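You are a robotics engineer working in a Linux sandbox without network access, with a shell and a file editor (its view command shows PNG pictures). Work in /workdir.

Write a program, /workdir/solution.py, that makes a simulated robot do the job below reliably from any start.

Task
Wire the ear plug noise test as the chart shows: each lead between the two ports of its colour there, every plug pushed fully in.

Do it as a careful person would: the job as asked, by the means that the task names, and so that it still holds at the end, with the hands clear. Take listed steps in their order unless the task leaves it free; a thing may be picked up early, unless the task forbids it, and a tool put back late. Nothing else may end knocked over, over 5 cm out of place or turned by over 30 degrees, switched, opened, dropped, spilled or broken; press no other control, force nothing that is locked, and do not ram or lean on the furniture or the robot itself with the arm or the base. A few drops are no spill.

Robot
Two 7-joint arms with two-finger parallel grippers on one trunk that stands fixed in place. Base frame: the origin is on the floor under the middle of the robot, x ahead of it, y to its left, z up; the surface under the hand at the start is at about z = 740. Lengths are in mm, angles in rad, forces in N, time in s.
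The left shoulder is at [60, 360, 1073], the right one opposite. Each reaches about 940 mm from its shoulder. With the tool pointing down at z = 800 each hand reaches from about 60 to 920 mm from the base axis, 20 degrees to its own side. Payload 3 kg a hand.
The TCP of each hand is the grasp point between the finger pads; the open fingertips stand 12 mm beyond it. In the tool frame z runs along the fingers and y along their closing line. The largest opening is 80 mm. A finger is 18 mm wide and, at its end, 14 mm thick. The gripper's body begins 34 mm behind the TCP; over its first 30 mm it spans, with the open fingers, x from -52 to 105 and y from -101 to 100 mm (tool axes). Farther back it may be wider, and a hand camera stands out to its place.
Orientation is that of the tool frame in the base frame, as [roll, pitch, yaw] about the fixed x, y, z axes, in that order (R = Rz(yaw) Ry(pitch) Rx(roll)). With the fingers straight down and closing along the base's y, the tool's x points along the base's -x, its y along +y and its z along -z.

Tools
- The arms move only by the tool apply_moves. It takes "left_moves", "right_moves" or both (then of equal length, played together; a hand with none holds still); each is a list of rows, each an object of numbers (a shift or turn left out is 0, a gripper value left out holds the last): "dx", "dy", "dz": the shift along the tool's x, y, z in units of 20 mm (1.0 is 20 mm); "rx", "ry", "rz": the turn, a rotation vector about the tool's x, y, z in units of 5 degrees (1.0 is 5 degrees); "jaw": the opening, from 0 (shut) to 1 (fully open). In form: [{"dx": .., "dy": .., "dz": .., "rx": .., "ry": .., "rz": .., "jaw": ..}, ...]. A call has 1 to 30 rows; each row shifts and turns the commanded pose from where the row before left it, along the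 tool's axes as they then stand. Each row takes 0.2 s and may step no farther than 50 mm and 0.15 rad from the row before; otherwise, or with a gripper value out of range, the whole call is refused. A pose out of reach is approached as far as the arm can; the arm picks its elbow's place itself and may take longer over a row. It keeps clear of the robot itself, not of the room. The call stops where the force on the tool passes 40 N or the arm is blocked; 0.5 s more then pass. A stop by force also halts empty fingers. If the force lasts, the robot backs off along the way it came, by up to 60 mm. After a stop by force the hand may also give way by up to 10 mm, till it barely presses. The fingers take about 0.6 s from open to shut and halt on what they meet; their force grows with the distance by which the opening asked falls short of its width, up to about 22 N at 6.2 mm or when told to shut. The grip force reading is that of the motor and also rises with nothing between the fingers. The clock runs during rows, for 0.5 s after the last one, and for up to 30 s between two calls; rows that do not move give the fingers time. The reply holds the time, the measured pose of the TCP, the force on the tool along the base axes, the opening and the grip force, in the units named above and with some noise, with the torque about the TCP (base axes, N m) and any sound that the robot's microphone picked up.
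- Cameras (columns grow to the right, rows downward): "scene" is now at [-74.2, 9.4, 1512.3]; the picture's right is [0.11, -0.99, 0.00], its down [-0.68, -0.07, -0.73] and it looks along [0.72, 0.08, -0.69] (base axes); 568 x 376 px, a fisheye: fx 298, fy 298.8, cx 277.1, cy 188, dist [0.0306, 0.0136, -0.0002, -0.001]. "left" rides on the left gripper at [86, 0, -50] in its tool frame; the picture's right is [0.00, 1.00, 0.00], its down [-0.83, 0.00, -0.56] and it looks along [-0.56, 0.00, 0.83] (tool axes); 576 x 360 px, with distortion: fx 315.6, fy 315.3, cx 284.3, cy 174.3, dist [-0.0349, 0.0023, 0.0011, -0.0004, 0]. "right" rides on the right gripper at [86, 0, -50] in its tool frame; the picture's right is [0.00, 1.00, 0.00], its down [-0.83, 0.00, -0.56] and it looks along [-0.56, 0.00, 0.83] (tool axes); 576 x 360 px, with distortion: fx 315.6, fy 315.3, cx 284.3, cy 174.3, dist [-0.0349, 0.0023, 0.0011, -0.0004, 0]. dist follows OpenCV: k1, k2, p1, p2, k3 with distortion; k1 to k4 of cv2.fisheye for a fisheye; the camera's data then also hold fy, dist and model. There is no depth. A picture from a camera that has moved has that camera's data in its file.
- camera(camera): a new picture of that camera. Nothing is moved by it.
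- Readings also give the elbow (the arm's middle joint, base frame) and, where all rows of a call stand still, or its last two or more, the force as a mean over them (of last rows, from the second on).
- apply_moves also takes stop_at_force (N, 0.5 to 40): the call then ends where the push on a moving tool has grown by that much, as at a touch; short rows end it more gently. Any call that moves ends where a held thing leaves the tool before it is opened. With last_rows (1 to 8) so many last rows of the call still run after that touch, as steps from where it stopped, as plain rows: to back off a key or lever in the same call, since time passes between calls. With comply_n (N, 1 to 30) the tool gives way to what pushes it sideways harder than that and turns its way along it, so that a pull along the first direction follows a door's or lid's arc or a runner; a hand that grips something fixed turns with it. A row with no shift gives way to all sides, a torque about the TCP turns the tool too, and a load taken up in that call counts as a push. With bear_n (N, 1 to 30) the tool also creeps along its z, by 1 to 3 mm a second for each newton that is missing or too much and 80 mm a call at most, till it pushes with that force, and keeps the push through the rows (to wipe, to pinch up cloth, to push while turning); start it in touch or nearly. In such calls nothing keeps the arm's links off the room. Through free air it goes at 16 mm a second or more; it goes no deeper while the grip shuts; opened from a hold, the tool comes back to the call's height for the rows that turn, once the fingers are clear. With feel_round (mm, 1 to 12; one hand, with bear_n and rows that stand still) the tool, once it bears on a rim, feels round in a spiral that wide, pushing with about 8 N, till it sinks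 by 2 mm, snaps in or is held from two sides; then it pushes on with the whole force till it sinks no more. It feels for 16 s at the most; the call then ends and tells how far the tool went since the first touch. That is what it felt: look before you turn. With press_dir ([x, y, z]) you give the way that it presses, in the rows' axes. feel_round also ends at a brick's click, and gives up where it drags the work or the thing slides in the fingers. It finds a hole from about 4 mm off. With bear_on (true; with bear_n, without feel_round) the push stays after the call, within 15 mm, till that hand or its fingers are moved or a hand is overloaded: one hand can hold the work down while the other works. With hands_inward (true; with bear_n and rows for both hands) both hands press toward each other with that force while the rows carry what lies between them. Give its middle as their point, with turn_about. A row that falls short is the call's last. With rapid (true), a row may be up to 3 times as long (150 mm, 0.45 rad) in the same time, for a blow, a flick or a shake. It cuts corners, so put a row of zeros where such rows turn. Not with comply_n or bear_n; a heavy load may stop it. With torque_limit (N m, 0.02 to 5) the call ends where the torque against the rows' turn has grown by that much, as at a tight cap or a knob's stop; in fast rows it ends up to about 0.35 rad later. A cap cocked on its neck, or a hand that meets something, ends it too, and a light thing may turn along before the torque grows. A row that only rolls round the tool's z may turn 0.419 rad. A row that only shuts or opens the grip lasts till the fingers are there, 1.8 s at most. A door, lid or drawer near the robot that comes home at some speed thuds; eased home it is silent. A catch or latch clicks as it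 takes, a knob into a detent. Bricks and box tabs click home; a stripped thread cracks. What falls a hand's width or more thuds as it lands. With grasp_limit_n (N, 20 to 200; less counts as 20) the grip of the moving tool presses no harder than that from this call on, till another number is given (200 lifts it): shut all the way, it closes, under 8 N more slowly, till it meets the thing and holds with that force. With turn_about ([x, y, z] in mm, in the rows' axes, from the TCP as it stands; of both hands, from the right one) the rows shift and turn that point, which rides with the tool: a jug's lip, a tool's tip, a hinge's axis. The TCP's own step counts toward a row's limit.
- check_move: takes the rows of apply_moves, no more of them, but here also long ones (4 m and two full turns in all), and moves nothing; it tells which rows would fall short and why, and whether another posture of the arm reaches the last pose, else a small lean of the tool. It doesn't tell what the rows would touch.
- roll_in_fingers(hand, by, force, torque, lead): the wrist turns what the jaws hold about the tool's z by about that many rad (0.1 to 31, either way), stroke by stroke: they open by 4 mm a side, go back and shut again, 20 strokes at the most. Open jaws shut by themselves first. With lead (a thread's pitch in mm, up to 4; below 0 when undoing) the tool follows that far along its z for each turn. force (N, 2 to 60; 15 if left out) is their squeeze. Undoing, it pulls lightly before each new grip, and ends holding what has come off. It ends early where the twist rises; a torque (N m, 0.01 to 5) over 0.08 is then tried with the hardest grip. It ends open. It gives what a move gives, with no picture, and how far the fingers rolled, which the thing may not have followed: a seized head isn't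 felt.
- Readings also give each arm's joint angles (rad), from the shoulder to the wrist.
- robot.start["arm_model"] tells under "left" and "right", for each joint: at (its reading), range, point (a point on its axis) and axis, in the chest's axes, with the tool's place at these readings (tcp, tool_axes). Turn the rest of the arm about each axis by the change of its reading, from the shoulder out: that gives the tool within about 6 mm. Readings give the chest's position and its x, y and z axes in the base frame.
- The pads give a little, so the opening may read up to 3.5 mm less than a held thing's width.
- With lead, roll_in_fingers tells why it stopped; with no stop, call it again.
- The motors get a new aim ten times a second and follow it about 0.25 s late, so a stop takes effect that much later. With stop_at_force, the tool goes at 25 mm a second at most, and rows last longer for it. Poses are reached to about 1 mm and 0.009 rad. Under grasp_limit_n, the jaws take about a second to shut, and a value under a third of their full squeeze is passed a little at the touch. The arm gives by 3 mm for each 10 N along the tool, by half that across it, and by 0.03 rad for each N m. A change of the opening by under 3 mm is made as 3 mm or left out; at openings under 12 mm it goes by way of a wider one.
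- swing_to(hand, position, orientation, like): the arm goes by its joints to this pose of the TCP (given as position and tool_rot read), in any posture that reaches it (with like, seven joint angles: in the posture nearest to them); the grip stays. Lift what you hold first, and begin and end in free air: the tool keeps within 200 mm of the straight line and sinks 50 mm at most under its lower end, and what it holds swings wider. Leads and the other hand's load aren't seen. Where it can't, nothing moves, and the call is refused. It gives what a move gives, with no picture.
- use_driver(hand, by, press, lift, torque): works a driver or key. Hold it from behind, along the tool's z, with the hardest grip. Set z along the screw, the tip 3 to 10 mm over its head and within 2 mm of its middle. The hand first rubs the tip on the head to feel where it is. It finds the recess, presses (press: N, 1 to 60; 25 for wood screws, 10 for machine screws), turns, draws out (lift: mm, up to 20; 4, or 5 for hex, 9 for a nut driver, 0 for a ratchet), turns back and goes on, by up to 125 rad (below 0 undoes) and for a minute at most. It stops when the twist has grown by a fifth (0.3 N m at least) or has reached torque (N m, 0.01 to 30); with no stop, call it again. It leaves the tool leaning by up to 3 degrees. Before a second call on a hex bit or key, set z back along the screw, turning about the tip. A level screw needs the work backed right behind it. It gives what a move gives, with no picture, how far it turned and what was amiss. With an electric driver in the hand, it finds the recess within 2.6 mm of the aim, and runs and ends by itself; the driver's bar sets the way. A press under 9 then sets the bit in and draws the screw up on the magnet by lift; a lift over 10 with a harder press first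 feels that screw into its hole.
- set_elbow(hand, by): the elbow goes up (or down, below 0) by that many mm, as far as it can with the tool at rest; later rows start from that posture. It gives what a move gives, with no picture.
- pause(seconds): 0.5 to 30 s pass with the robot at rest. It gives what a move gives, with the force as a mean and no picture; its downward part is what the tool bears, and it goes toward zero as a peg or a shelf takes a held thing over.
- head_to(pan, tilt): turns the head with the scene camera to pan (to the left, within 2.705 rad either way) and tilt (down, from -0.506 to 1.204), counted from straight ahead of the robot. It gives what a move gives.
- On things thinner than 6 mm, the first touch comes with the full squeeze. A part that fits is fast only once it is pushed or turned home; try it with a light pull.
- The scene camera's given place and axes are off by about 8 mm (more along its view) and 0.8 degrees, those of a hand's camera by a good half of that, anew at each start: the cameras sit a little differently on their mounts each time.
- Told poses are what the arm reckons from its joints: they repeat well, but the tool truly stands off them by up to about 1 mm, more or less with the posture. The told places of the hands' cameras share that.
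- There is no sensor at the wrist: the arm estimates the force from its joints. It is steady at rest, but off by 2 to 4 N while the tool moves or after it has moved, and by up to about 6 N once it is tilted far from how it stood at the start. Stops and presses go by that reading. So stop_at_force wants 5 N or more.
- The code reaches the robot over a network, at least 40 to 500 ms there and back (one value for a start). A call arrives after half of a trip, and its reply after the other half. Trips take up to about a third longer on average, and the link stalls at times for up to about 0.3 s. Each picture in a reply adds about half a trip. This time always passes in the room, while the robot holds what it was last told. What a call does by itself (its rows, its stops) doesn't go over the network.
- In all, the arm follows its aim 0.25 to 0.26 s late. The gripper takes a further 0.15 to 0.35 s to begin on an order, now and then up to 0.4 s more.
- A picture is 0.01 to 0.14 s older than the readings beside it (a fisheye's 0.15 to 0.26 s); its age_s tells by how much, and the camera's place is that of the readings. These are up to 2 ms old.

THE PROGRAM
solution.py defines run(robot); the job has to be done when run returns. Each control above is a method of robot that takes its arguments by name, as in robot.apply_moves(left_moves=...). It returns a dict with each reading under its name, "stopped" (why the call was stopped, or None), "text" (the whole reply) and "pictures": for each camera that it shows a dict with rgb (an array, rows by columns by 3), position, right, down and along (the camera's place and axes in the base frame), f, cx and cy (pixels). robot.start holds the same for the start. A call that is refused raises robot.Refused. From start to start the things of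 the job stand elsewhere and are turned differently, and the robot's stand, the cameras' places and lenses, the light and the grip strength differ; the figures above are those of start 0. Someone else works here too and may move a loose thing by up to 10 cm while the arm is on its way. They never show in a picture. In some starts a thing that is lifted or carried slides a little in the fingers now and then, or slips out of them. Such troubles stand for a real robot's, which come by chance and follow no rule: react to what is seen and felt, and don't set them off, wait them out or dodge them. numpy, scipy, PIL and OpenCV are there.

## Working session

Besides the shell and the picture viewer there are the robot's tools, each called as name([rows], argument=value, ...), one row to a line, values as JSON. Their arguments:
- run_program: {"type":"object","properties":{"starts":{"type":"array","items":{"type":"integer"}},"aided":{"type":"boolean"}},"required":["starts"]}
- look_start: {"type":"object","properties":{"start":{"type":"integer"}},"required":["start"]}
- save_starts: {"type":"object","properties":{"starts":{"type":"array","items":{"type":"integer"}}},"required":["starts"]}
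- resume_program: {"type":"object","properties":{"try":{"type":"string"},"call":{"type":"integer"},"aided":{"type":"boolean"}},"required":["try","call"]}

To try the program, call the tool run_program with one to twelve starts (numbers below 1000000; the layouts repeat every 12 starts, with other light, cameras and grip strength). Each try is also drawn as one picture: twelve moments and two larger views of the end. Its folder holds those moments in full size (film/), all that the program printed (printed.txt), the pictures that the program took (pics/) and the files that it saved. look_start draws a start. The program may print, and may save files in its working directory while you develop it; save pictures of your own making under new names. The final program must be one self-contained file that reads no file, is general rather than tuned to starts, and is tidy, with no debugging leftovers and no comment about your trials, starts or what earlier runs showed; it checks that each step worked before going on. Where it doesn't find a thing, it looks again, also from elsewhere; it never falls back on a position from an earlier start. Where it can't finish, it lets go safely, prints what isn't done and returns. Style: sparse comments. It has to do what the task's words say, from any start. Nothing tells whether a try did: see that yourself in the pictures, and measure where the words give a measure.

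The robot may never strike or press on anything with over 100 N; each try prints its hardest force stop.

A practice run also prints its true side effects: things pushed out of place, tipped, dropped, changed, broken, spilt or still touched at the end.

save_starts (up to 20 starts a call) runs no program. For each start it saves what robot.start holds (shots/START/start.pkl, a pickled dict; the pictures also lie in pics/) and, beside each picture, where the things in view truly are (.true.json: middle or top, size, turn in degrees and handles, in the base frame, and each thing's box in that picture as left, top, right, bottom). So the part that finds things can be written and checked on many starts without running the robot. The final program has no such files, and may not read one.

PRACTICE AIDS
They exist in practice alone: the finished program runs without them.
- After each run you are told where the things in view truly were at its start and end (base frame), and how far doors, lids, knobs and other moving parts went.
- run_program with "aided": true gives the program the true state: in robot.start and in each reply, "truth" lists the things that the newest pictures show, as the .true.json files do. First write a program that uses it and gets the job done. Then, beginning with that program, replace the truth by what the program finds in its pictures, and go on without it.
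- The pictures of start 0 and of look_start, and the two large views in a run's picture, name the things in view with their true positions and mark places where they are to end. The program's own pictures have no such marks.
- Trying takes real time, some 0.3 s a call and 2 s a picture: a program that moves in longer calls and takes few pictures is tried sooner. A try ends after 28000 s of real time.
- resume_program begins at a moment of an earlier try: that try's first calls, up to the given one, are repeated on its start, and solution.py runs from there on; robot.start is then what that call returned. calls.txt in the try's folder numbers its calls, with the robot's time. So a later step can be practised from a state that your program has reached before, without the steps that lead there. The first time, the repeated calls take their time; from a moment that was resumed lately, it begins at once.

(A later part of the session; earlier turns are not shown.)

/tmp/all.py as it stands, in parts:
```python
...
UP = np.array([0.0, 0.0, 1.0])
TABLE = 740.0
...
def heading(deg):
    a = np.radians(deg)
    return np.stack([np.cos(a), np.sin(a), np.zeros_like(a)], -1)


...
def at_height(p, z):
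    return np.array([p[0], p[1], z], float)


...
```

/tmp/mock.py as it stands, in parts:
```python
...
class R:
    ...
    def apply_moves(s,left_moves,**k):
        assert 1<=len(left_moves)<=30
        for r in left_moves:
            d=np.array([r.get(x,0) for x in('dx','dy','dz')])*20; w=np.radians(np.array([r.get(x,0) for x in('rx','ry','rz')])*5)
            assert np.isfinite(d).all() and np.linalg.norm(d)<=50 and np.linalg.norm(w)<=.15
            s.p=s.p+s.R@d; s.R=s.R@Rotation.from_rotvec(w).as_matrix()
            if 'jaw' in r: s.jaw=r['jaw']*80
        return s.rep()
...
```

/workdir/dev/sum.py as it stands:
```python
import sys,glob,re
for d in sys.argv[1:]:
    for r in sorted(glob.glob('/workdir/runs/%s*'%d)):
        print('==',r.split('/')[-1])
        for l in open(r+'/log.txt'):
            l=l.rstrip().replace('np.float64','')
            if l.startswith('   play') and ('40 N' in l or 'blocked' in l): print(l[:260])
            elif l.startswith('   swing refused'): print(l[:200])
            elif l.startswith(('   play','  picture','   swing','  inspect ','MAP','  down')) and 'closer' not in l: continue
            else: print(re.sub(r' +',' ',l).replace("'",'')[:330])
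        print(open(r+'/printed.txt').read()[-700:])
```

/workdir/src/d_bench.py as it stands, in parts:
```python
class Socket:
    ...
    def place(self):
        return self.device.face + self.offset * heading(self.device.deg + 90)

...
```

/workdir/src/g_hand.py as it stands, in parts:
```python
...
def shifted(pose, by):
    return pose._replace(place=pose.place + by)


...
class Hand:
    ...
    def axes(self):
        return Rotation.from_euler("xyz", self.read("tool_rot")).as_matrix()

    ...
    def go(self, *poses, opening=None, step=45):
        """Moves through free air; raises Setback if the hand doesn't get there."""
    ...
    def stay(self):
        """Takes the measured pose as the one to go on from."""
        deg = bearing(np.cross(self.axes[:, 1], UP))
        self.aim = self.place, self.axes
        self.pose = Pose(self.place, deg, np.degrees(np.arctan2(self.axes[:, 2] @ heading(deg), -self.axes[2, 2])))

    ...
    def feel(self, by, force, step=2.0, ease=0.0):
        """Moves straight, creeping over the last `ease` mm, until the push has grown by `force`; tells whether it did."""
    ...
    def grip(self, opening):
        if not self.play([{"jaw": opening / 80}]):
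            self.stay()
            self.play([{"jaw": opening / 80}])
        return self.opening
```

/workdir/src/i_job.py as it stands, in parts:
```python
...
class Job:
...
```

View /tmp/m.png

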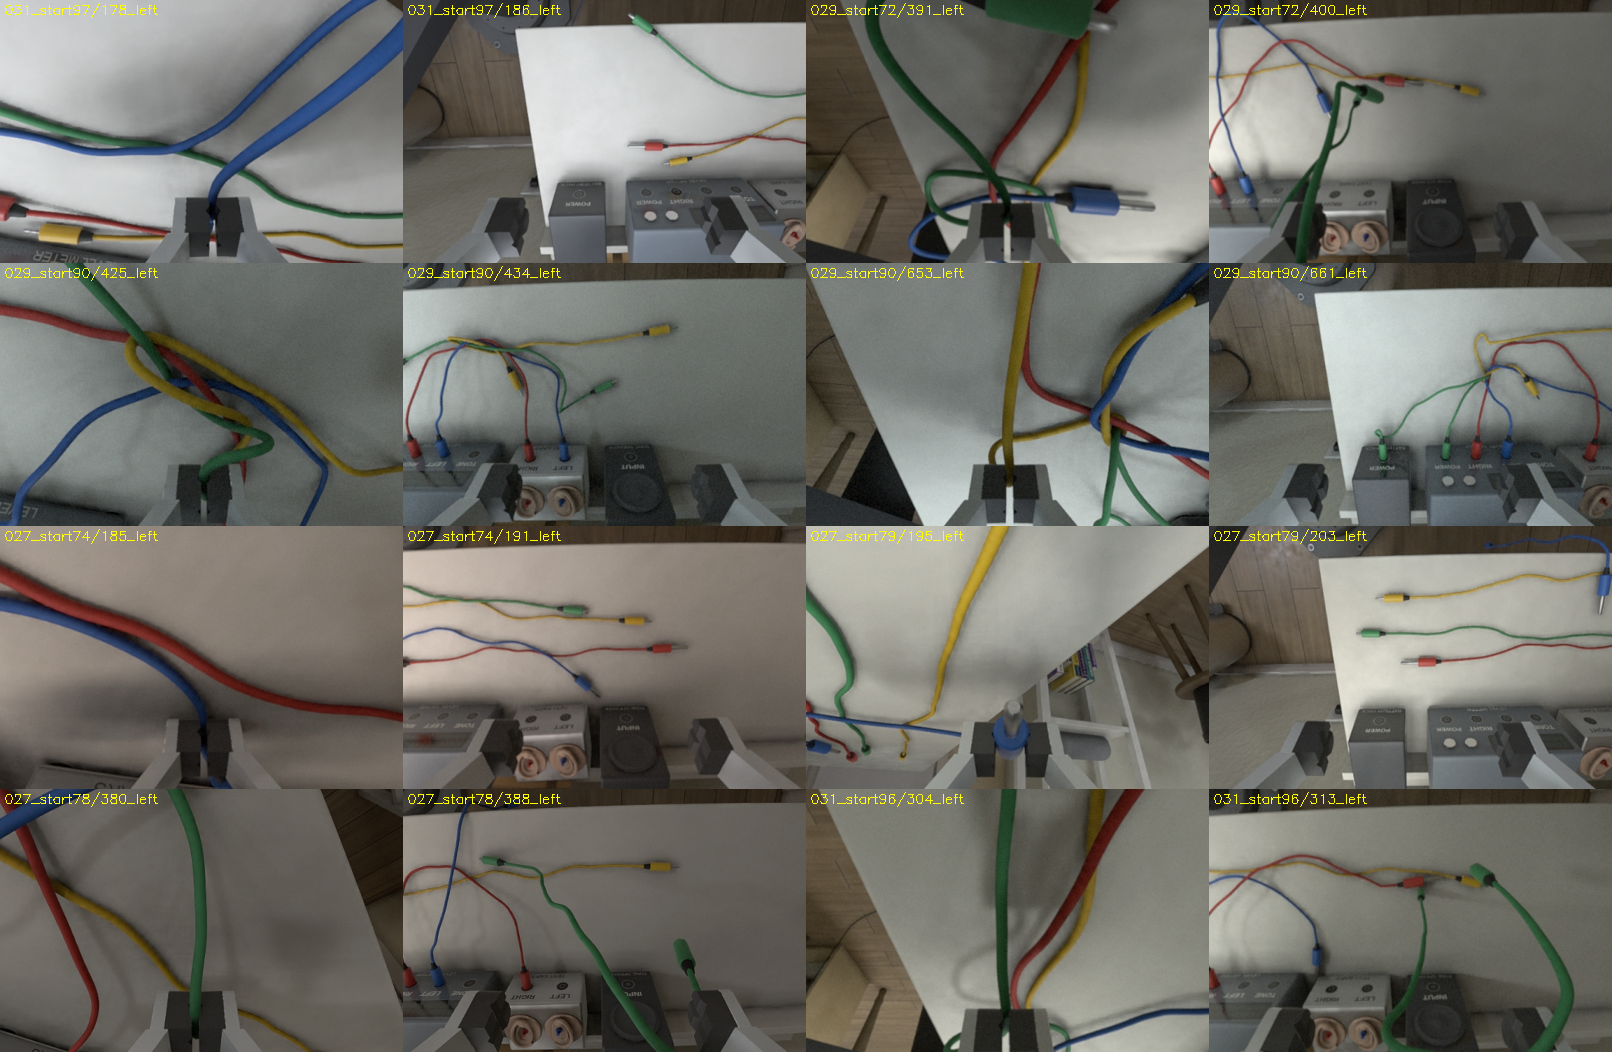

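```bash
cd /workdir; sed -n 174,190p runs/031_start97/calls.txt | cut -c1-150; sed -n 179,192p runs/031_start97/log.txt | cut -c1-190; cat > solution.py <<'E'
import numpy as np
def run(robot):
    def shot(tag):
        r=robot.camera(camera='scene'); print(tag,[(t['name'],t['middle']) for t in r.get('truth',[]) if 'blue' in str(t.get('name'))][:4]); robot.camera(camera='left')
    shot('before')
    R=lambda **k: robot.apply_moves(left_moves=[k])
    robot.apply_moves(left_moves=[dict(dz=0.18,dx=0.1)]*6,stop_at_force=8); shot('down')
    R(jaw=14.4/80); shot('14'); R(jaw=24.4/80)
    robot.apply_moves(left_moves=[dict(dz=-0.68,dx=0.1)]*4); shot('up')
    R(jaw=1); robot.apply_moves(left_moves=[dict(dz=-1.9,dx=0.27)]*4); shot('high')
    robot.pause(seconds=2); shot('later')
E
cp solution.py dev/exp97.py
```

```text
174 314.6 s apply_moves
175 315.8 s apply_moves
176 316.7 s apply_moves
177 318.1 s apply_moves
178 319.6 s apply_moves
179 321.1 s apply_moves
180 322.9 s swing_to
181 322.9 s camera
182 324.8 s swing_to
183 324.8 s camera
184 327.2 s swing_to
185 327.2 s camera
186 327.8 s check_move
187 327.9 s check_move
188 330.6 s apply_moves
189 330.6 s camera
190 331.2 s check_move
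  lay blue at (3, 118, -22) 
  pinch 131.0 51.0 deg -36 tilt 16 open 57 over 36 fwd True cost 6.5
   play 1 {} [749.4 252.7 754.3] F [2.2 1.8 0.4] op 3.3 q [ 0.1  0.9  0.1  1.7  0.3  0.3 -0.7]  
   play 20 {'stop_at_force': 9} [559.3 234.1 781.1] F [1.9 0.4 0.4] op 3.0 q [ 0.3  0.5 -0.   2.4  0.2  0.1 -0.3]  
  picture 25 left
   play 5 {'stop_at_force': 8} [553.  237.  759.1] F [2.7 0.5 2.3] op 3.0 q [ 0.3  0.5  0.   2.4  0.2  0.1 -0.3]  
   play 1 {} [553. 237. 759.] F [2.7 0.5 1.8] op 14.1 q [ 0.3  0.5  0.   2.4  0.2  0.1 -0.3]  
   play 1 {} [553. 237. 759.] F [2.7 0.5 1.8] op 24.3 q [ 0.3  0.5  0.   2.4  0.2  0.1 -0.3]  
   play 4 {} [553.2 237.1 813.9] F [ 2.   0.1 -0.1] op 24.0 q [ 0.3  0.4 -0.   2.4  0.2  0.2 -0.3]  
   play 1 {} [553.3 237.1 813.7] F [ 2.   0.1 -0.2] op 79.8 q [ 0.3  0.4 -0.   2.4  0.2  0.2 -0.3]  
   play 4 {} [553.7 237.3 969.5] F [2.5 0.6 0.2] op 79.8 q [ 0.3 -0.  -0.1  2.4  0.   0.6 -0.2]  
   swing [-0.1 -0.3  0. ] [-0.2  0.1  0.2] q [ 0.6 -0.1  0.   2.3 -0.   1.2 -0.1] 
  picture 26 left
   swing [-0.1  0.5  0.2] [ 0.1 -0.2 -0.1] q [ 0.1  0.1  0.1  2.1 -0.1  1.2 -0.5] 
```

```bash
cd /workdir; sed -i 's/dz=0.18,dx=0.1)/dz=0.18,dx=0.08)/; s/dz=-0.68,dx=0.1)/dz=-0.68,dx=-0.096)/; s/dz=-1.9,dx=0.27/dz=-1.9,dx=-0.27/' solution.py; sed -n 171,174p runs/031_start97/calls.txt
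```

```text
171 300.3 s apply_moves
172 312.9 s apply_moves
173 313.0 s camera
174 314.6 s apply_moves
```

resume_program(try="031_start97", call=173, aided=true)

```text
start 97: the program crashed; ended at 313 s after 1 calls; force stops 1, the hardest at 40 N; side effects: green lead a on the floor; green lead b on the floor; blue lead a on the floor; blue lead b on the floor; red lead is still touched; picture: runs/032_start97/film.png
truly, at the start (base frame, mm): yellow lead middle [709.0, 293.0, 743.0]; yellow plug middle [827.0, 492.0, 746.0], turned -24.0 degrees; yellow plug middle [597.0, 91.0, 746.0], turned -31.0 degrees; blue lead middle [603.0, 168.0, 744.0]; blue plug middle [814.0, 282.0, 747.0], turned -67.0 degrees; blue plug middle [410.0, 28.0, 747.0], turned 128.0 degrees; red lead middle [702.0, 249.0, 744.0]; red plug middle [890.0, 398.0, 747.0], turned 126.0 degrees; red plug middle [537.0, 76.0, 747.0], turned -38.0 degrees; green lead middle [604.0, 272.0, 743.0]; green plug middle [721.0, 462.0, 746.0], turned 159.0 degrees; green plug middle [444.0, 109.0, 746.0], turned 125.0 degrees; battery pack middle [527.0, -82.0, 784.0], turned -139.0 degrees; level meter middle [674.0, 41.0, 799.0], turned -135.0 degrees; wiring chart middle [752.0, -48.0, 934.0], turned -134.0 degrees
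truly, at the end (base frame, mm): yellow lead middle [709.0, 293.0, 743.0]; yellow plug middle [827.0, 492.0, 746.0], turned -25.0 degrees; yellow plug middle [597.0, 91.0, 746.0], turned -25.0 degrees; blue lead middle [256.0, 54.0, 8.0]; blue plug middle [267.0, -170.0, 8.0], turned 155.0 degrees; red lead middle [607.0, 272.0, 751.0]; red plug middle [800.0, 351.0, 764.0], turned 128.0 degrees; red plug middle [562.0, 76.0, 748.0], turned 8.0 degrees; green lead middle [582.0, 554.0, 4.0]; green plug middle [431.0, 389.0, 6.0], turned 143.0 degrees; tone speaker middle [917.0, 274.0, 816.0], turned -135.0 degrees; test ear block middle [814.0, 170.0, 787.0], turned -135.0 degrees; level meter middle [674.0, 40.0, 799.0], turned -135.0 degrees; wiring chart middle [752.0, -48.0, 934.0], turned -134.0 degrees
Traceback (most recent call last):
  File "solution.py", line 5, in run
    shot('before')
    ~~~~^^^^^^^^^^
  File "solution.py", line 4, in shot
    r=robot.camera(camera='scene'); print(tag,[(t['name'],t['middle']) for t in r.get('truth',[]) if 'blue' in str(t.get('name'))][:4]); robot.camera(camera='left')
                                                          ~^^^^^^^^^^
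KeyError: 'middle'
```

```bash
cd /workdir; sed -n 140,160p runs/031_start97/calls.txt | tr '\n' '|'; sed -i "s/(t\['name'\],t\['middle'\])/t/" solution.py; grep -n "MAP" runs/031_start97/log.txt | head -3
```

```text
140 235.8 s apply_moves|141 236.6 s apply_moves|142 240.5 s apply_moves|143 241.3 s apply_moves|144 242.0 s apply_moves|145 246.4 s apply_moves|146 247.8 s apply_moves|147 264.7 s apply_moves|148 264.7 s camera|149 266.3 s apply_moves|150 267.5 s apply_moves|151 268.4 s apply_moves|152 270.0 s apply_moves|153 271.3 s apply_moves|154 272.7 s apply_moves|155 274.9 s swing_to|156 275.0 s camera|157 276.7 s swing_to|158 276.8 s camera|159 279.4 s swing_to|160 279.4 s camera|167:MAP map01_survey clock 229.7
171:MAP map02_close clock 232.8
196:MAP map03_survey clock 279.4
```

resume_program(try="031_start97", call=148, aided=true)

```text
start 97: the program ran to its end; ended at 276 s after 19 calls; force stops 1, the hardest at 40 N; side effects: none; picture: runs/033_start97/film.png
truly, at the start (base frame, mm): yellow lead middle [709.0, 293.0, 743.0]; yellow plug middle [827.0, 492.0, 746.0], turned -24.0 degrees; yellow plug middle [597.0, 91.0, 746.0], turned -31.0 degrees; blue lead middle [603.0, 168.0, 744.0]; blue plug middle [814.0, 282.0, 747.0], turned -67.0 degrees; blue plug middle [410.0, 28.0, 747.0], turned 128.0 degrees; red lead middle [702.0, 249.0, 744.0]; red plug middle [890.0, 398.0, 747.0], turned 126.0 degrees; red plug middle [537.0, 76.0, 747.0], turned -38.0 degrees; green lead middle [604.0, 272.0, 743.0]; green plug middle [721.0, 462.0, 746.0], turned 159.0 degrees; green plug middle [444.0, 109.0, 746.0], turned 125.0 degrees; battery pack middle [527.0, -82.0, 784.0], turned -139.0 degrees; level meter middle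 [674.0, 41.0, 799.0], turned -135.0 degrees; wiring chart middle [752.0, -48.0, 934.0], turned -134.0 degrees
truly, at the end (base frame, mm): yellow lead middle [709.0, 293.0, 743.0]; yellow plug middle [827.0, 492.0, 746.0], turned -27.0 degrees; yellow plug middle [597.0, 91.0, 746.0], turned 139.0 degrees; blue lead middle [484.0, 249.0, 746.0]; blue plug middle [615.0, 334.0, 748.0], turned -105.0 degrees; blue plug middle [432.0, 40.0, 748.0], turned 157.0 degrees; red lead middle [707.0, 243.0, 744.0]; red plug middle [890.0, 398.0, 747.0], turned 126.0 degrees; red plug middle [536.0, 74.0, 748.0], turned -47.0 degrees; green lead middle [604.0, 272.0, 743.0]; green plug middle [721.0, 462.0, 746.0], turned 149.0 degrees; green plug middle [444.0, 109.0, 746.0], turned 130.0 degrees; level meter middle [674.0, 40.0, 799.0], turned -135.0 degrees; test ear block middle [814.0, 170.0, 787.0], turned -135.0 degrees; wiring chart middle [752.0, -48.0, 934.0], turned -134.0 degrees; battery pack middle [539.0, -98.0, 784.0], turned -135.0 degrees
, 'yaw': -130.0, 'tilt': 72, 'foot_top_z': [733.0, 773.0]}, {'name': 'blue plug', 'centre': [412.0, 72.0, 747.0], 'size': [15.0, 15.0, 70.0], 'yaw': -56.0, 'tilt': 90, 'foot_top_z': [737.0, 758.0]}]
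down [{'name': 'blue lead', 'centre': [512.0, 219.0, 750.0], 'corners': [[580.0, 223.0, 747.0], [495.0, 310.0, 759.0], [439.0, 91.0, 747.0], [439.0, 91.0, 747.0]], 'top_z': 774.0}, {'name': 'blue plug', 'centre': [607.0, 204.0, 748.0], 'size': [15.0, 15.0, 70.0], 'yaw': -124.0, 'tilt': 92, 'foot_top_z': [738.0, 759.0]}, {'name': 'blue plug', 'centre': [411.0, 73.0, 747.0], 'size': [15.0, 15.0, 70.0], 'yaw': -57.0, 'tilt': 90, 'foot_top_z': [739.0, 756.0]}]
14 [{'name': 'blue lead', 'centre': [513.0, 221.0, 755.0], 'corners': [[574.0, 233.0, 763.0], [496.0, 316.0, 763.0], [444.0, 84.0, 748.0], [444.0, 84.0, 748.0]], 'top_z': 777.0}, {'name': 'blue plug', 'centre': [597.0, 188.0, 750.0], 'size': [15.0, 15.0, 70.0], 'yaw': -143.0, 'tilt': 78, 'foot_top_z': [732.0, 768.0]}, {'name': 'blue plug', 'centre': [416.0, 65.0, 748.0], 'size': [15.0, 15.0, 70.0], 'yaw': -57.0, 'tilt': 90, 'foot_top_z': [738.0, 757.0]}]
up [{'name': 'blue lead', 'centre': [509.0, 230.0, 783.0], 'corners': [[573.0, 238.0, 814.0], [502.0, 322.0, 811.0], [441.0, 86.0, 748.0], [441.0, 86.0, 748.0]], 'top_z': 833.0}, {'name': 'blue plug', 'centre': [582.0, 212.0, 770.0], 'size': [15.0, 15.0, 70.0], 'yaw': -153.0, 'tilt': 32, 'foot_top_z': [736.0, 805.0]}, {'name': 'blue plug', 'centre': [419.0, 61.0, 748.0], 'size': [15.0, 15.0, 70.0], 'yaw': -41.0, 'tilt': 90, 'foot_top_z': [738.0, 757.0]}]
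high [{'name': 'blue lead', 'centre': [517.0, 187.0, 872.0], 'corners': [[591.0, 290.0, 930.0], [591.0, 290.0, 930.0], [452.0, 79.0, 749.0], [452.0, 79.0, 749.0]], 'top_z': 963.0}, {'name': 'blue plug', 'centre': [602.0, 305.0, 903.0], 'size': [15.0, 15.0, 70.0], 'yaw': -61.0, 'tilt': 35, 'foot_top_z': [868.0, 937.0]}, {'name': 'blue plug', 'centre': [438.0, 50.0, 748.0], 'size': [15.0, 15.0, 70.0], 'yaw': 155.0, 'tilt': 87, 'foot_top_z': [737.0, 758.0]}]
later [{'name': 'blue lead', 'centre': [484.0, 249.0, 746.0], 'corners': [[583.0, 342.0, 748.0], [459.0, 342.0, 744.0], [446.0, 70.0, 748.0], [446.0, 70.0, 748.0]], 'top_z': 752.0}, {'name': 'blue plug', 'centre': [615.0, 334.0, 748.0], 'size': [15.0, 15.0, 70.0], 'yaw': -105.0, 'tilt': 90, 'foot_top_z': [738.0, 757.0]}, {'name': 'blue plug', 'centre': [432.0, 40.0, 748.0], 'size': [15.0, 15.0, 70.0], 'yaw': 157.0, 'tilt': 90, 'foot_top_z': [738.0, 757.0]}]
```

```bash
cd /workdir; ls runs/033_start97/pics/*.png | tail -12 | xargs -n1 basename | tr '\n' ' '; python3 - <<'E'
import glob,cv2,numpy as np
fs=sorted(glob.glob('/workdir/runs/033_start97/pics/*.png'),key=lambda f:int(f.split('/')[-1].split('_')[0]))[-12:]
rows=[]
for s,l in zip(fs[2:10:2],fs[3:10:2]):
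    a=cv2.imread(s); b=cv2.imread(l)
    a=cv2.resize(a[110:290,130:400],None,fx=2,fy=2,interpolation=cv2.INTER_CUBIC)
    rows.append(np.hstack([a,b]))
cv2.imwrite('/tmp/m.png',np.clip(np.vstack(rows)*1.3,0,255).astype(np.uint8))
E
```

```text
180_scene.png 181_left.png 183_scene.png 184_left.png 186_scene.png 187_left.png 190_scene.png 191_left.png 194_scene.png 195_left.png 197_scene.png 198_left.png 
```

View /tmp/m.png

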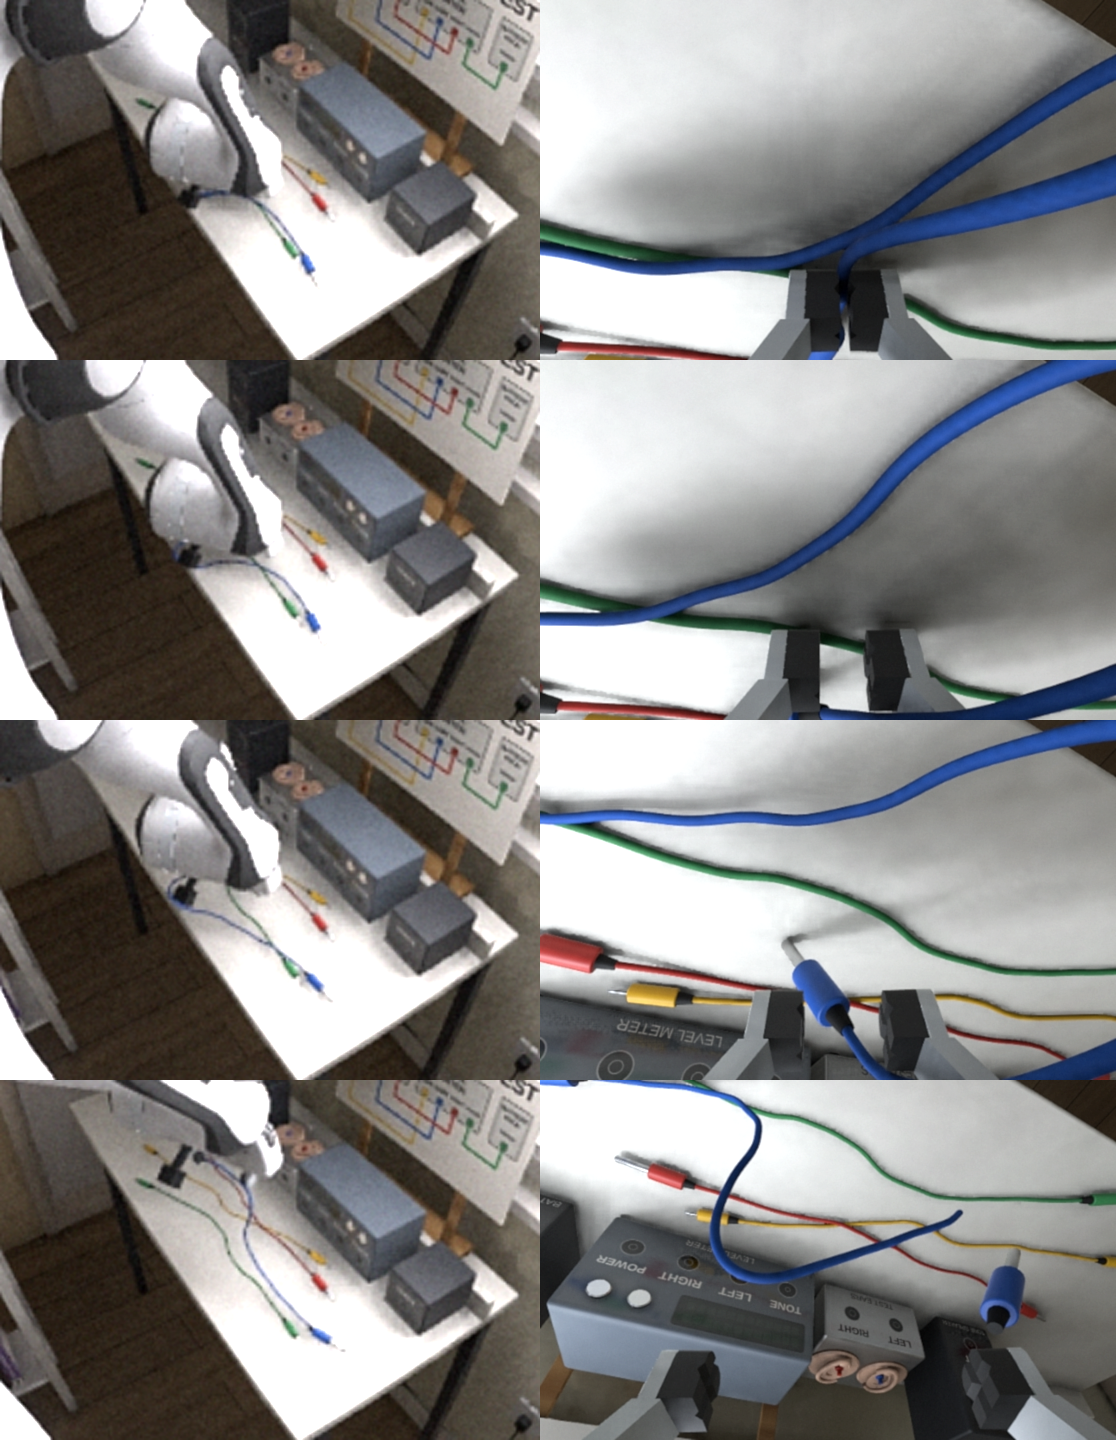

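```bash
cd /workdir; cat > dev/exp_shed.py <<'E'

def run(robot):
    job = Job(robot); hand = job.hand; hand.stay(); C = COLOUR
    def shot(tag):
        r = robot.camera(camera='left'); T = robot.camera(camera='scene').get('truth', [])
        print(tag, 'z %.0f' % (hand.place[2] - TABLE), [t.get('top_z') or (t['centre'], t['yaw']) for t in T if C in t['name']])
    if MODE == 'high':
        hand.go(hand.pose._replace(place=at_height(hand.place, TABLE + 13 + HEIGHT))); shot('ready')
        hand.grip(14.4); shot('14'); hand.grip(24)
        hand.go(shifted(hand.pose, 55 * UP), step=15); shot('up'); hand.grip(80)
        hand.go(shifted(hand.pose, 100 * UP)); shot('high')
    else:
        hand.feel(at_height(hand.place, 759) - hand.place + 6 * heading(hand.pose.deg + 180), 8, step=5)
        hand.grip(14.4); hand.grip(24)
        hand.go(shifted(hand.pose, 55 * UP), step=15); hand.grip(80); shot('up')
        hand.go(shifted(hand.pose, 25 * UP), step=15); shot('up2')
        hand.go(shifted(hand.pose, -25 * UP), step=15)
        y = hand.axes[:, 1] * SIDE
        for k in range(3):
            hand.go(shifted(hand.pose, 35 * y), step=15); shot('side')
        hand.go(shifted(hand.pose, 100 * UP)); shot('high')
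E
x(){ python3 dev/build.py >/dev/null; cat dev/exp_shed.py >> solution.py; echo "$1" >> solution.py; }; x "COLOUR,MODE,HEIGHT,SIDE='blue','high',24,1"
```

```text
(no output)
```

resume_program(try="031_start97", call=148, aided=true)

```text
start 97: the program ran to its end; ended at 272 s after 14 calls; force stops 0; side effects: none; picture: runs/034_start97/film.png
truly, at the start (base frame, mm): yellow lead middle [709.0, 293.0, 743.0]; yellow plug middle [827.0, 492.0, 746.0], turned -24.0 degrees; yellow plug middle [597.0, 91.0, 746.0], turned -31.0 degrees; blue lead middle [603.0, 168.0, 744.0]; blue plug middle [814.0, 282.0, 747.0], turned -67.0 degrees; blue plug middle [410.0, 28.0, 747.0], turned 128.0 degrees; red lead middle [702.0, 249.0, 744.0]; red plug middle [890.0, 398.0, 747.0], turned 126.0 degrees; red plug middle [537.0, 76.0, 747.0], turned -38.0 degrees; green lead middle [604.0, 272.0, 743.0]; green plug middle [721.0, 462.0, 746.0], turned 159.0 degrees; green plug middle [444.0, 109.0, 746.0], turned 125.0 degrees; battery pack middle [527.0, -82.0, 784.0], turned -139.0 degrees; level meter middle [674.0, 41.0, 799.0], turned -135.0 degrees; wiring chart middle [752.0, -48.0, 934.0], turned -134.0 degrees
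truly, at the end (base frame, mm): yellow lead middle [709.0, 293.0, 743.0]; yellow plug middle [827.0, 492.0, 746.0], turned -26.0 degrees; yellow plug middle [597.0, 91.0, 746.0], turned 80.0 degrees; blue lead middle [518.0, 221.0, 756.0]; blue plug middle [612.0, 202.0, 752.0], turned -134.0 degrees; blue plug middle [413.0, 71.0, 748.0], turned -56.0 degrees; red lead middle [707.0, 243.0, 744.0]; red plug middle [890.0, 399.0, 748.0], turned 126.0 degrees; red plug middle [536.0, 74.0, 748.0], turned -47.0 degrees; green lead middle [604.0, 272.0, 743.0]; green plug middle [721.0, 462.0, 746.0], turned 159.0 degrees; green plug middle [444.0, 109.0, 746.0], turned 123.0 degrees; level meter middle [674.0, 40.0, 799.0], turned -135.0 degrees; test ear block middle [814.0, 170.0, 787.0], turned -135.0 degrees; wiring chart middle [752.0, -48.0, 934.0], turned -134.0 degrees; battery pack middle [539.0, -98.0, 784.0], turned -135.0 degrees
ready z 36 [779.0, ([612.0, 203.0, 751.0], -129.0), ([412.0, 72.0, 747.0], -56.0)]
14 z 36 [782.0, ([612.0, 202.0, 752.0], -133.0), ([413.0, 72.0, 747.0], -56.0)]
up z 91 [782.0, ([612.0, 202.0, 752.0], -134.0), ([413.0, 71.0, 748.0], -56.0)]
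high z 191 [782.0, ([612.0, 202.0, 752.0], -134.0), ([413.0, 71.0, 748.0], -56.0)]
```

```bash
cd /workdir; echo "COLOUR,MODE,HEIGHT,SIDE='blue','shed',24,1" >> solution.py
```

```text
(no output)
```

resume_program(try="031_start97", call=148, aided=true)

```text
start 97: the program ran to its end; ended at 280 s after 23 calls; force stops 0; side effects: none; picture: runs/035_start97/film.png
truly, at the start (base frame, mm): yellow lead middle [709.0, 293.0, 743.0]; yellow plug middle [827.0, 492.0, 746.0], turned -24.0 degrees; yellow plug middle [597.0, 91.0, 746.0], turned -31.0 degrees; blue lead middle [603.0, 168.0, 744.0]; blue plug middle [814.0, 282.0, 747.0], turned -67.0 degrees; blue plug middle [410.0, 28.0, 747.0], turned 128.0 degrees; red lead middle [702.0, 249.0, 744.0]; red plug middle [890.0, 398.0, 747.0], turned 126.0 degrees; red plug middle [537.0, 76.0, 747.0], turned -38.0 degrees; green lead middle [604.0, 272.0, 743.0]; green plug middle [721.0, 462.0, 746.0], turned 159.0 degrees; green plug middle [444.0, 109.0, 746.0], turned 125.0 degrees; battery pack middle [527.0, -82.0, 784.0], turned -139.0 degrees; level meter middle [674.0, 41.0, 799.0], turned -135.0 degrees; wiring chart middle [752.0, -48.0, 934.0], turned -134.0 degrees
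truly, at the end (base frame, mm): yellow lead middle [709.0, 293.0, 743.0]; yellow plug middle [827.0, 492.0, 746.0], turned -27.0 degrees; yellow plug middle [597.0, 91.0, 746.0], turned 139.0 degrees; blue lead middle [518.0, 260.0, 746.0]; blue plug middle [665.0, 382.0, 748.0], turned -87.0 degrees; blue plug middle [426.0, 55.0, 748.0], turned 149.0 degrees; red lead middle [707.0, 243.0, 744.0]; red plug middle [890.0, 398.0, 747.0], turned 126.0 degrees; red plug middle [536.0, 74.0, 748.0], turned -47.0 degrees; green lead middle [604.0, 272.0, 743.0]; green plug middle [721.0, 462.0, 746.0], turned 149.0 degrees; green plug middle [444.0, 109.0, 746.0], turned 126.0 degrees; test ear block middle [814.0, 170.0, 787.0], turned -135.0 degrees; level meter middle [674.0, 40.0, 799.0], turned -135.0 degrees; tone speaker middle [917.0, 274.0, 816.0], turned -135.0 degrees; wiring chart middle [752.0, -48.0, 934.0], turned -134.0 degrees
up z 73 [835.0, ([598.0, 241.0, 770.0], -130.0), ([423.0, 58.0, 748.0], 147.0)]
up2 z 98 [868.0, ([602.0, 255.0, 789.0], -119.0), ([428.0, 55.0, 748.0], 153.0)]
side z 74 [846.0, ([624.0, 287.0, 770.0], -100.0), ([428.0, 54.0, 748.0], 153.0)]
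side z 74 [856.0, ([640.0, 335.0, 770.0], -76.0), ([433.0, 52.0, 748.0], 154.0)]
side z 74 [850.0, ([650.0, 385.0, 770.0], -63.0), ([436.0, 51.0, 748.0], 154.0)]
high z 174 [751.0, ([665.0, 382.0, 748.0], -87.0), ([426.0, 55.0, 748.0], 149.0)]
```

```bash
cd /workdir; cat > dev/callof.py <<'E'
import sys,glob
r=glob.glob('/workdir/runs/%s*'%sys.argv[1])[0]
c=[l.split() for l in open(r+'/calls.txt') if 'camera' in l]
for n in sys.argv[2:]: print(n,c[int(n)-1])
E
python3 dev/callof.py 031_start97 25; python3 dev/callof.py 031_start96 50;  python3 dev/callof.py 027_start78 71; echo "COLOUR,MODE,HEIGHT,SIDE='green','high',44,1" >> solution.py
```

```text
25 ['148', '264.7', 's', 'camera']
50 ['265', '481.8', 's', 'camera']
71 ['335', '589.9', 's', 'camera']
```

resume_program(try="031_start96", call=265, aided=true)

```text
start 96: the program ran to its end; ended at 492 s after 14 calls; force stops 0; side effects: none; picture: runs/036_start96/film.png
truly, at the start (base frame, mm): yellow lead middle [608.0, 286.0, 743.0]; yellow plug middle [785.0, 436.0, 746.0], turned -47.0 degrees; yellow plug middle [431.0, 136.0, 746.0], turned 126.0 degrees; blue lead middle [584.0, 114.0, 743.0]; blue plug middle [767.0, 268.0, 747.0], turned 130.0 degrees; blue plug middle [404.0, -45.0, 747.0], turned -49.0 degrees; red lead middle [714.0, 208.0, 743.0]; red plug middle [885.0, 376.0, 747.0], turned 134.0 degrees; red plug middle [542.0, 40.0, 747.0], turned -45.0 degrees; green lead middle [569.0, 220.0, 743.0]; green plug middle [738.0, 377.0, 746.0], turned -47.0 degrees; green plug middle [400.0, 65.0, 746.0], turned 132.0 degrees; battery pack middle [511.0, -115.0, 784.0], turned -138.0 degrees; level meter middle [638.0, 6.0, 799.0], turned -135.0 degrees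; wiring chart middle [771.0, -34.0, 934.0], turned -136.0 degrees
truly, at the end (base frame, mm): yellow lead middle [601.0, 290.0, 743.0]; yellow plug middle [430.0, 135.0, 746.0], turned 117.0 degrees; blue lead middle [502.0, 137.0, 752.0]; blue plug middle [679.0, 162.0, 748.0], turned -135.0 degrees; blue plug middle [409.0, -60.0, 748.0], turned 175.0 degrees; red lead middle [577.0, 227.0, 759.0]; red plug middle [579.0, 28.0, 780.0], turned 45.0 degrees; green lead middle [609.0, 248.0, 753.0]; green plug middle [449.0, 119.0, 746.0], turned -47.0 degrees; test ear block middle [788.0, 145.0, 787.0], turned -135.0 degrees; tone speaker middle [887.0, 244.0, 816.0], turned -135.0 degrees; level meter middle [639.0, 5.0, 799.0], turned -135.0 degrees; wiring chart middle [771.0, -34.0, 934.0], turned -136.0 degrees
ready z 57 [786.0, ([678.0, 416.0, 746.0], 150.0), ([442.0, 129.0, 746.0], 121.0)]
14 z 57 [798.0, ([687.0, 418.0, 748.0], 170.0), ([442.0, 129.0, 746.0], 120.0)]
up z 112 [778.0, ([697.0, 415.0, 746.0], 169.0), ([449.0, 119.0, 746.0], -47.0)]
high z 212 [778.0, ([697.0, 415.0, 746.0], 169.0), ([449.0, 119.0, 746.0], -47.0)]
```

```bash
cd /workdir; for s in 92 98 105 106 103 101; do python3 dev/sum.py 031_start$s | grep -v "ring off\|push back\|shut in\|inspect closer\|^ push \[\|^sockets\|^row\|^ test\|^ level\|^ battery\|^ speaker\|^options" | grep -B14 -A3 "^SETBACK\|press in" | cut -c1-150; echo; done | head -150
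```

```text
 poke 0 0 depth -0.4 side -0.1 up -1.1
 again depth 6.8 False F [-1.1 0.9 0.2]
 pushed level meter LEFT snap slid -1.8 short 0.0 F [-0.6 0.5 0.9]
 grip blue 242.0 104.0 34 skew 0 tilt 31 behind 27 -> test ears LEFT back 0
 held [1.4 0.8 0.5] 0.82
 poke 0 0 depth 8.5 side 0.7 up -0.3
 rock
 pushed test ears LEFT snap slid -1.6 short 0.0 F [-6.3 -2.1 -0.5]
 lay red at (186, 111, -4) regrip
 pinch 237.0 147.0 deg 38 tilt 0 open 22 over -20 fwd True cost 0.4
 regrip: off [ 0.5 0.1 -0.2]
 grip red 178.0 120.0 -4 skew -42 tilt 31 behind 27 -> test ears RIGHT back 0
 held [16.6 0.6 0.2] 0.65
 trouble with plug in hand: the red plug has slipped in the fingers
SETBACK the red plug has slipped in the fingers
 grip red 192.0 109.0 -6 skew 0 tilt 31 behind 27 -> test ears RIGHT back 0
 held [-3.4 0.7 2.4] 0.62
 poke 0 0 depth 8.7 side 0.5 up 0.6

 held [1.3 0.2 0.1] 0.61
 poke 0 0 depth 8.2 side 0.1 up 0.3
 pushed test ears LEFT snap slid 0.1 short 0.0 F [-0.4 0.9 -2.6]
 grip blue -213.0 124.0 -118 skew 0 tilt 31 behind 27 -> level meter LEFT back 0
 held [-2.3 0.5 0.6] 0.51
 poke 0 0 depth 8.5 side 0.2 up -0.8
 pushed level meter LEFT snap slid 1.3 short 0.0 F [-2.9 2.3 0.6]
 lay red at (-166, 128, -138)
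 pinch -86.0 85.0 deg 2 tilt 24 open 39 over 24 fwd False cost 3.6
 grip red 267.0 95.0 11 skew -29 tilt 24 behind 21 -> test ears RIGHT back 0
 held [-3.2 0. 2.1] 0.48
 held [-4.2 0.2 2.3] 0.48
 held [13.6 0.1 2.9] 0.49
 trouble with plug in hand: the red plug has slipped in the fingers
SETBACK the red plug has slipped in the fingers
 grip red -156.0 134.0 -179 skew 0 tilt 31 behind 21 -> level meter RIGHT back 0
 held [-2.8 0.1 1. ] 0.63
 poke 0 0 depth 7.3 side 0.4 up -0.2

== 031_start105
limits (array([-339., 48.]), array([427., 237.]))
 lay blue at (28, 58, -17)
 pinch 128.0 54.0 deg -21 tilt 16 open 57 over 32 fwd True cost 6.4
 lay blue at (-275, 82, -92)
 pinch -159.0 164.0 deg -71 tilt 8 open 25 over 92 fwd True cost 4.9
SETBACK the fingers met something above the table
 lay blue at (9, 118, -14) regrip
 pinch 13.0 53.0 deg -44 tilt 24 open 22 over -29 fwd True cost 0.2
 regrip: off [ 0.4 -0.2 0.4]

 again depth 0.3 True F [-0.9 3.2 0.6]
 poke 2.2 1.2 depth 1.9 side 0.9 up -1.4
 again depth 2.5 True F [-1. 2.3 -2.7]
 poke -2.2 1.2 depth 0.2 side -0.2 up -0.2
 again depth 0.2 True F [ 0.1 2.2 -0.1]
 poke 2.2 -3.7 depth 1.8 side -0.4 up -0.3
 again depth 3.1 True F [-1.8 0.5 1.2]
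 poke -2.2 -3.7 depth 0.6 side -0.3 up 0.4
 again depth 0.6 True F [-0. 1.5 1.4]
 poke 0 5 depth 1.2 side 0.3 up -0.4
 again depth 1.2 True F [-0.9 2.2 1.7]
 poke 0 -7.5 depth 1.1 side 0.5 up 0.3
 again depth 1.1 True F [-0.9 3. -0.5]
 trouble with plug in hand: the green plug missed the battery pack POWER socket
SETBACK the green plug missed the battery pack POWER socket
 grip green 156.0 187.0 25 skew 0 tilt 31 behind 27 -> battery pack POWER back 0
 held [ 0.8 -1. 0.7] 0.61
 poke 0 0 depth 3.3 side 0.5 up 0.3

 lay blue at (14, 88, 5)
 pinch 32.0 70.0 deg 295 tilt 16 open 57 over 116 fwd False cost 8.5
   play 1 {} [700.3  98.2 754.7] F [ 0.7  1.3 -1.3] op 6.7 q [ 0.2  0.9  0.2  1.7  0.2  0.4 -1. ]  stopped in row 1 (left hand): the force on the tool
 lay blue at (-128, 60, -34)
 pinch -192.0 56.0 deg -68 tilt 24 open 25 over 20 fwd True cost 4.6
 grip blue -135.0 74.0 -29 skew 0 tilt 31 behind 27 -> level meter LEFT back 0
 held [-2.1 -1.7 1.1] 0.69
 held [-1.4 -1.8 0.5] 0.70
 poke 0 0 depth 7.5 side -0.3 up -0.7
 pushed level meter LEFT snap slid -2.4 short 0.0 F [-2.6 2.2 -0.3]
 grip blue 10.0 98.0 -47 skew -29 tilt 31 behind 21 -> test ears LEFT back 0
 held [-3. -1.4 0.9] 0.80
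 poke 0 0 depth 6.8 side -0.1 up -1.2
 pushed test ears LEFT slid 27.9 short 0.0 F [ 2.4 -1.8 -0.8]
 press in test ears LEFT [ 9.5 -0.5 0. ]
 pushed test ears LEFT snap slid -2.3 short 0.0 F [ 0.2 2.3 -2.4]
 grip red -197.0 98.0 -114 skew 15 tilt 31 behind 21 -> level meter RIGHT back 0
 held [-3.5 -1.7 1. ] 0.77
```

```bash
cd /workdir; grep -v "^   play\|  picture" runs/031_start103/log.txt | grep -n "push back\|^  test ears" | head -30 | cut -c1-80;  grep -v "^   play\|  picture" runs/031_start103/log.txt | grep -B42 "slid 27.9" | cut -c1-90 | awk 'NR<8 || NR%2==0'; grep -v "^   play" runs/031_start106/log.txt | grep -B36 "trouble with" | head -14 | cut -c1-110
```

```text
7:  test ears [800.1 116.  780.4] -37.4
11:  push back speaker INPUT by 16.3 False
12:  push back speaker INPUT by 30.3 False
13:  push back speaker INPUT by 31.0 True
14:  push back speaker INPUT by 31.2 False
16:  push back level meter POWER by 1.6 True
17:  push back level meter TONE by 1.0 True
19:  push back test ears LEFT by -0.9 True
20:  push back test ears RIGHT by -0.4 True
22:  push back battery pack POWER by 11.8 True
23:  push back battery pack POWER by 19.5 True
24:  push back battery pack POWER by 19.2 True
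25:  push back battery pack POWER by 19.2 True
31:  test ears [803.7 116.3 780.8] -38.3
123:  test ears [824.1 108.9 780.6] -44.9
  inspect level meter LEFT [-0.5  2.   0. ] 0.58
MAP map07_survey clock 327.9
options [('r', 259, 96, 40, 1, 0), ('r', -200, 96, -132, 1, 0), ('y', 217, 180, 43, 1, 0),
  shut in? green 177.0 1.3 1.7
MAP map08_close clock 332.3
  down: off [ 0.6  0.3 -0.2]
  grip blue 10.0 98.0 -47 skew -29 tilt 31 behind 21 -> test ears LEFT back 0
  held [-3.  -1.4  0.9] 0.80
  poke 0 0 depth 6.8 side -0.1 up -1.2
  push [-21.    0.3  -1.5]  F [ 0.6 -1.1 -1.3]
  push [-16.8   0.3  -1.7]  F [-3.4 -1.3 -0.3]
  push [-12.4   0.3  -1.8]  F [-8.3 -2.5  0.5]
  push [-8.9  0.3 -1.4]  F [-12.8  -1.8   1.2]
  push [-4.5  1.4 -0.6]  F [-13.2   1.8   0.7]
  push [-1.1  2.  -0.8]  F [-12.4   2.5  -0.2]
  push [ 3.2  3.3 -0.7]  F [-13.2   2.2  -0.5]
  push [ 8.1  4.  -0.7]  F [-15.    0.9   1. ]
  push [11.7  4.5 -0.9]  F [-13.7   1.7   0.2]
  push [14.3  5.5 -1. ]  F [-18.    0.8   0.9]
  push [14.8  5.9 -1. ]  F [-19.6   0.3   0.5]
  push [19.1  7.4 -1.1]  F [-20.7   1.6   3.3]
  push [22.   8.3 -1.2]  F [-20.5   1.9   1.5]
  push [23.   8.2 -1.4]  F [-23.3   0.9   0.6]
  push [27.7  7.9 -1. ]  F [-20.   -1.1  -0.4]
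  push [27.9  8.  -1. ]  F [-29.1  -1.4   1.8]
  inspect level meter LEFT [-2.5 -4.5  2. ] 0.58
  inspect level meter RIGHT [-2.5 -2.   0. ] 0.64
  inspect level meter POWER [-3. -2. -2.] 0.65
MAP map21_survey clock 1006.6
options [('y', 348, 101, 19, 0, 0), ('g', 162, 197, 35, 0, 0)]
  picture 96 left
MAP map22_close clock 1013.3
  down: off [ 0.6  0.4 -0.7]
  grip green 155.0 199.0 34 skew 0 tilt 31 behind 27 -> battery pack POWER back 0
  picture 97 left
  held [-2.9 -0.6  3.1] 0.64
  ring off left 0.84 up -0.10 like 0.83 score 0.65
  poke 0 0 depth 1.3 side 0.8 up -1.8
  again depth 2.6 True F [-1.4  2.6  2. ]
```

```bash
cd /workdir; for r in runs/031*; do [ $r = runs/031_start96 ] && continue; grep -B3 "limit at 40" $r/log.txt | grep -v "^--\|  picture" | awk -v r=${r#runs/031_start} '{ if ($0 ~ /limit at 40/) {print r, "PREV:", substr(p,1,75), "|", substr($0,4,62), substr($0,index($0,"stopped in"),18)} else if ($0 !~ /^   play/) p=$0 }'; done | sed 's/  */ /g; s/stop_at_force/s/' | cut -c1-190
```

```text
101 PREV: swing [-0.2 -0. 0.1] [-0.2 0.1 -0.2] q [-1. 0.4 1.2 2.3 1.2 0.2 | play 21 {'s': 21} [710.3 180.3 789.2] F [-1.1 0.4 stopped in row 14 
102 PREV: pinch 137.0 43.0 deg -27 tilt 24 open 80 over 56 fwd True cost 4.5 | play 1 {} [803.1 222.8 755.1] F [-0.2 1.2 -2.6] op 47.5 q [ 0 stopped in row 1 (
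103 PREV: pinch 32.0 70.0 deg 295 tilt 16 open 57 over 116 fwd False cost 8.5 | play 1 {} [700.3 98.2 754.7] F [ 0.7 1.3 -1.3] op 6.7 q [ 0. stopped in row 1 (
106 PREV: swing [-0.3 -0.6 0.3] [0. 0.3 0. ] q [-1.1 0.8 1.3 2.3 -1.8 0.1 0 | play 21 {'s': 21} [662.7 94.6 791.6] F [0.2 2. 1 stopped in row 13 
106 PREV: swing [-0.3 -0.6 0.3] [0. 0.3 0. ] q [-1.1 0.8 1.3 2.3 -1.8 0.1 0 | play 21 {'s': np.int64(21)} [564.3 -29.7 791.6] F stopped in row 17 
106 PREV: swing [-0.3 -0.6 0.3] [0. 0.3 0. ] q [-1.1 0.8 1.3 2.3 -1.8 0.1 0 | play 21 {'s': np.int64(21)} [665.9 91.7 789.5] F stopped in row 14 
106 PREV: push back level meter TONE by 7.2 True | play 21 {'s': np.int64(21)} [568. -30.1 790.8] F stopped in row 13 
106 PREV: push back level meter POWER by 13.3 True | play 23 {'s': np.int64(21)} [675. 82.5 791.7] F stopped in row 15 
107 PREV: push back level meter POWER by 7.2 True | play 24 {'s': np.int64(21)} [713.7 40.6 791. ] F stopped in row 22 
87 PREV: swing [-0.1 -0.1 0.2] [-0. -0.1 -0.1] q [-1.1 0.9 1.5 2.5 -2.1 0.4 | play 21 {'s': 21} [561.2 -25.2 790.6] F [-0.1 0.2 stopped in row 15 
87 PREV: swing [-0.1 -0.1 0.2] [-0. -0.1 -0.1] q [-1.1 0.9 1.5 2.5 -2.1 0.4 | play 21 {'s': np.int64(21)} [747.2 136. 789.2] F stopped in row 16 
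87 PREV: grip blue -241.0 64.0 -76 skew 29 tilt 31 behind 21 -> level meter LEFT b | play 1 {} [469.3 -63.5 755.2] F [0.1 0.6 1. ] op 25.2 q [ 0.2 stopped in row 1 (
88 PREV: push back level meter POWER by 9.1 True | play 21 {'s': np.int64(21)} [716.7 113.8 791.8] F stopped in row 18 
97 PREV: | play 21 {'s': np.int64(21)} [733.6 208.1 789. ] F stopped in row 18 
98 PREV: push back battery pack POWER by 13.1 True | play 21 {'s': np.int64(21)} [515.5 -84.4 789.1] F stopped in row 14 
98 PREV: pinch 137.0 65.0 deg -22 tilt 8 open 57 over 28 fwd True cost 5.0 | play 1 {} [780.6 233.7 753.3] F [-0.4 0.8 4.1] op 7.3 q [ 0. stopped in row 1 (
```

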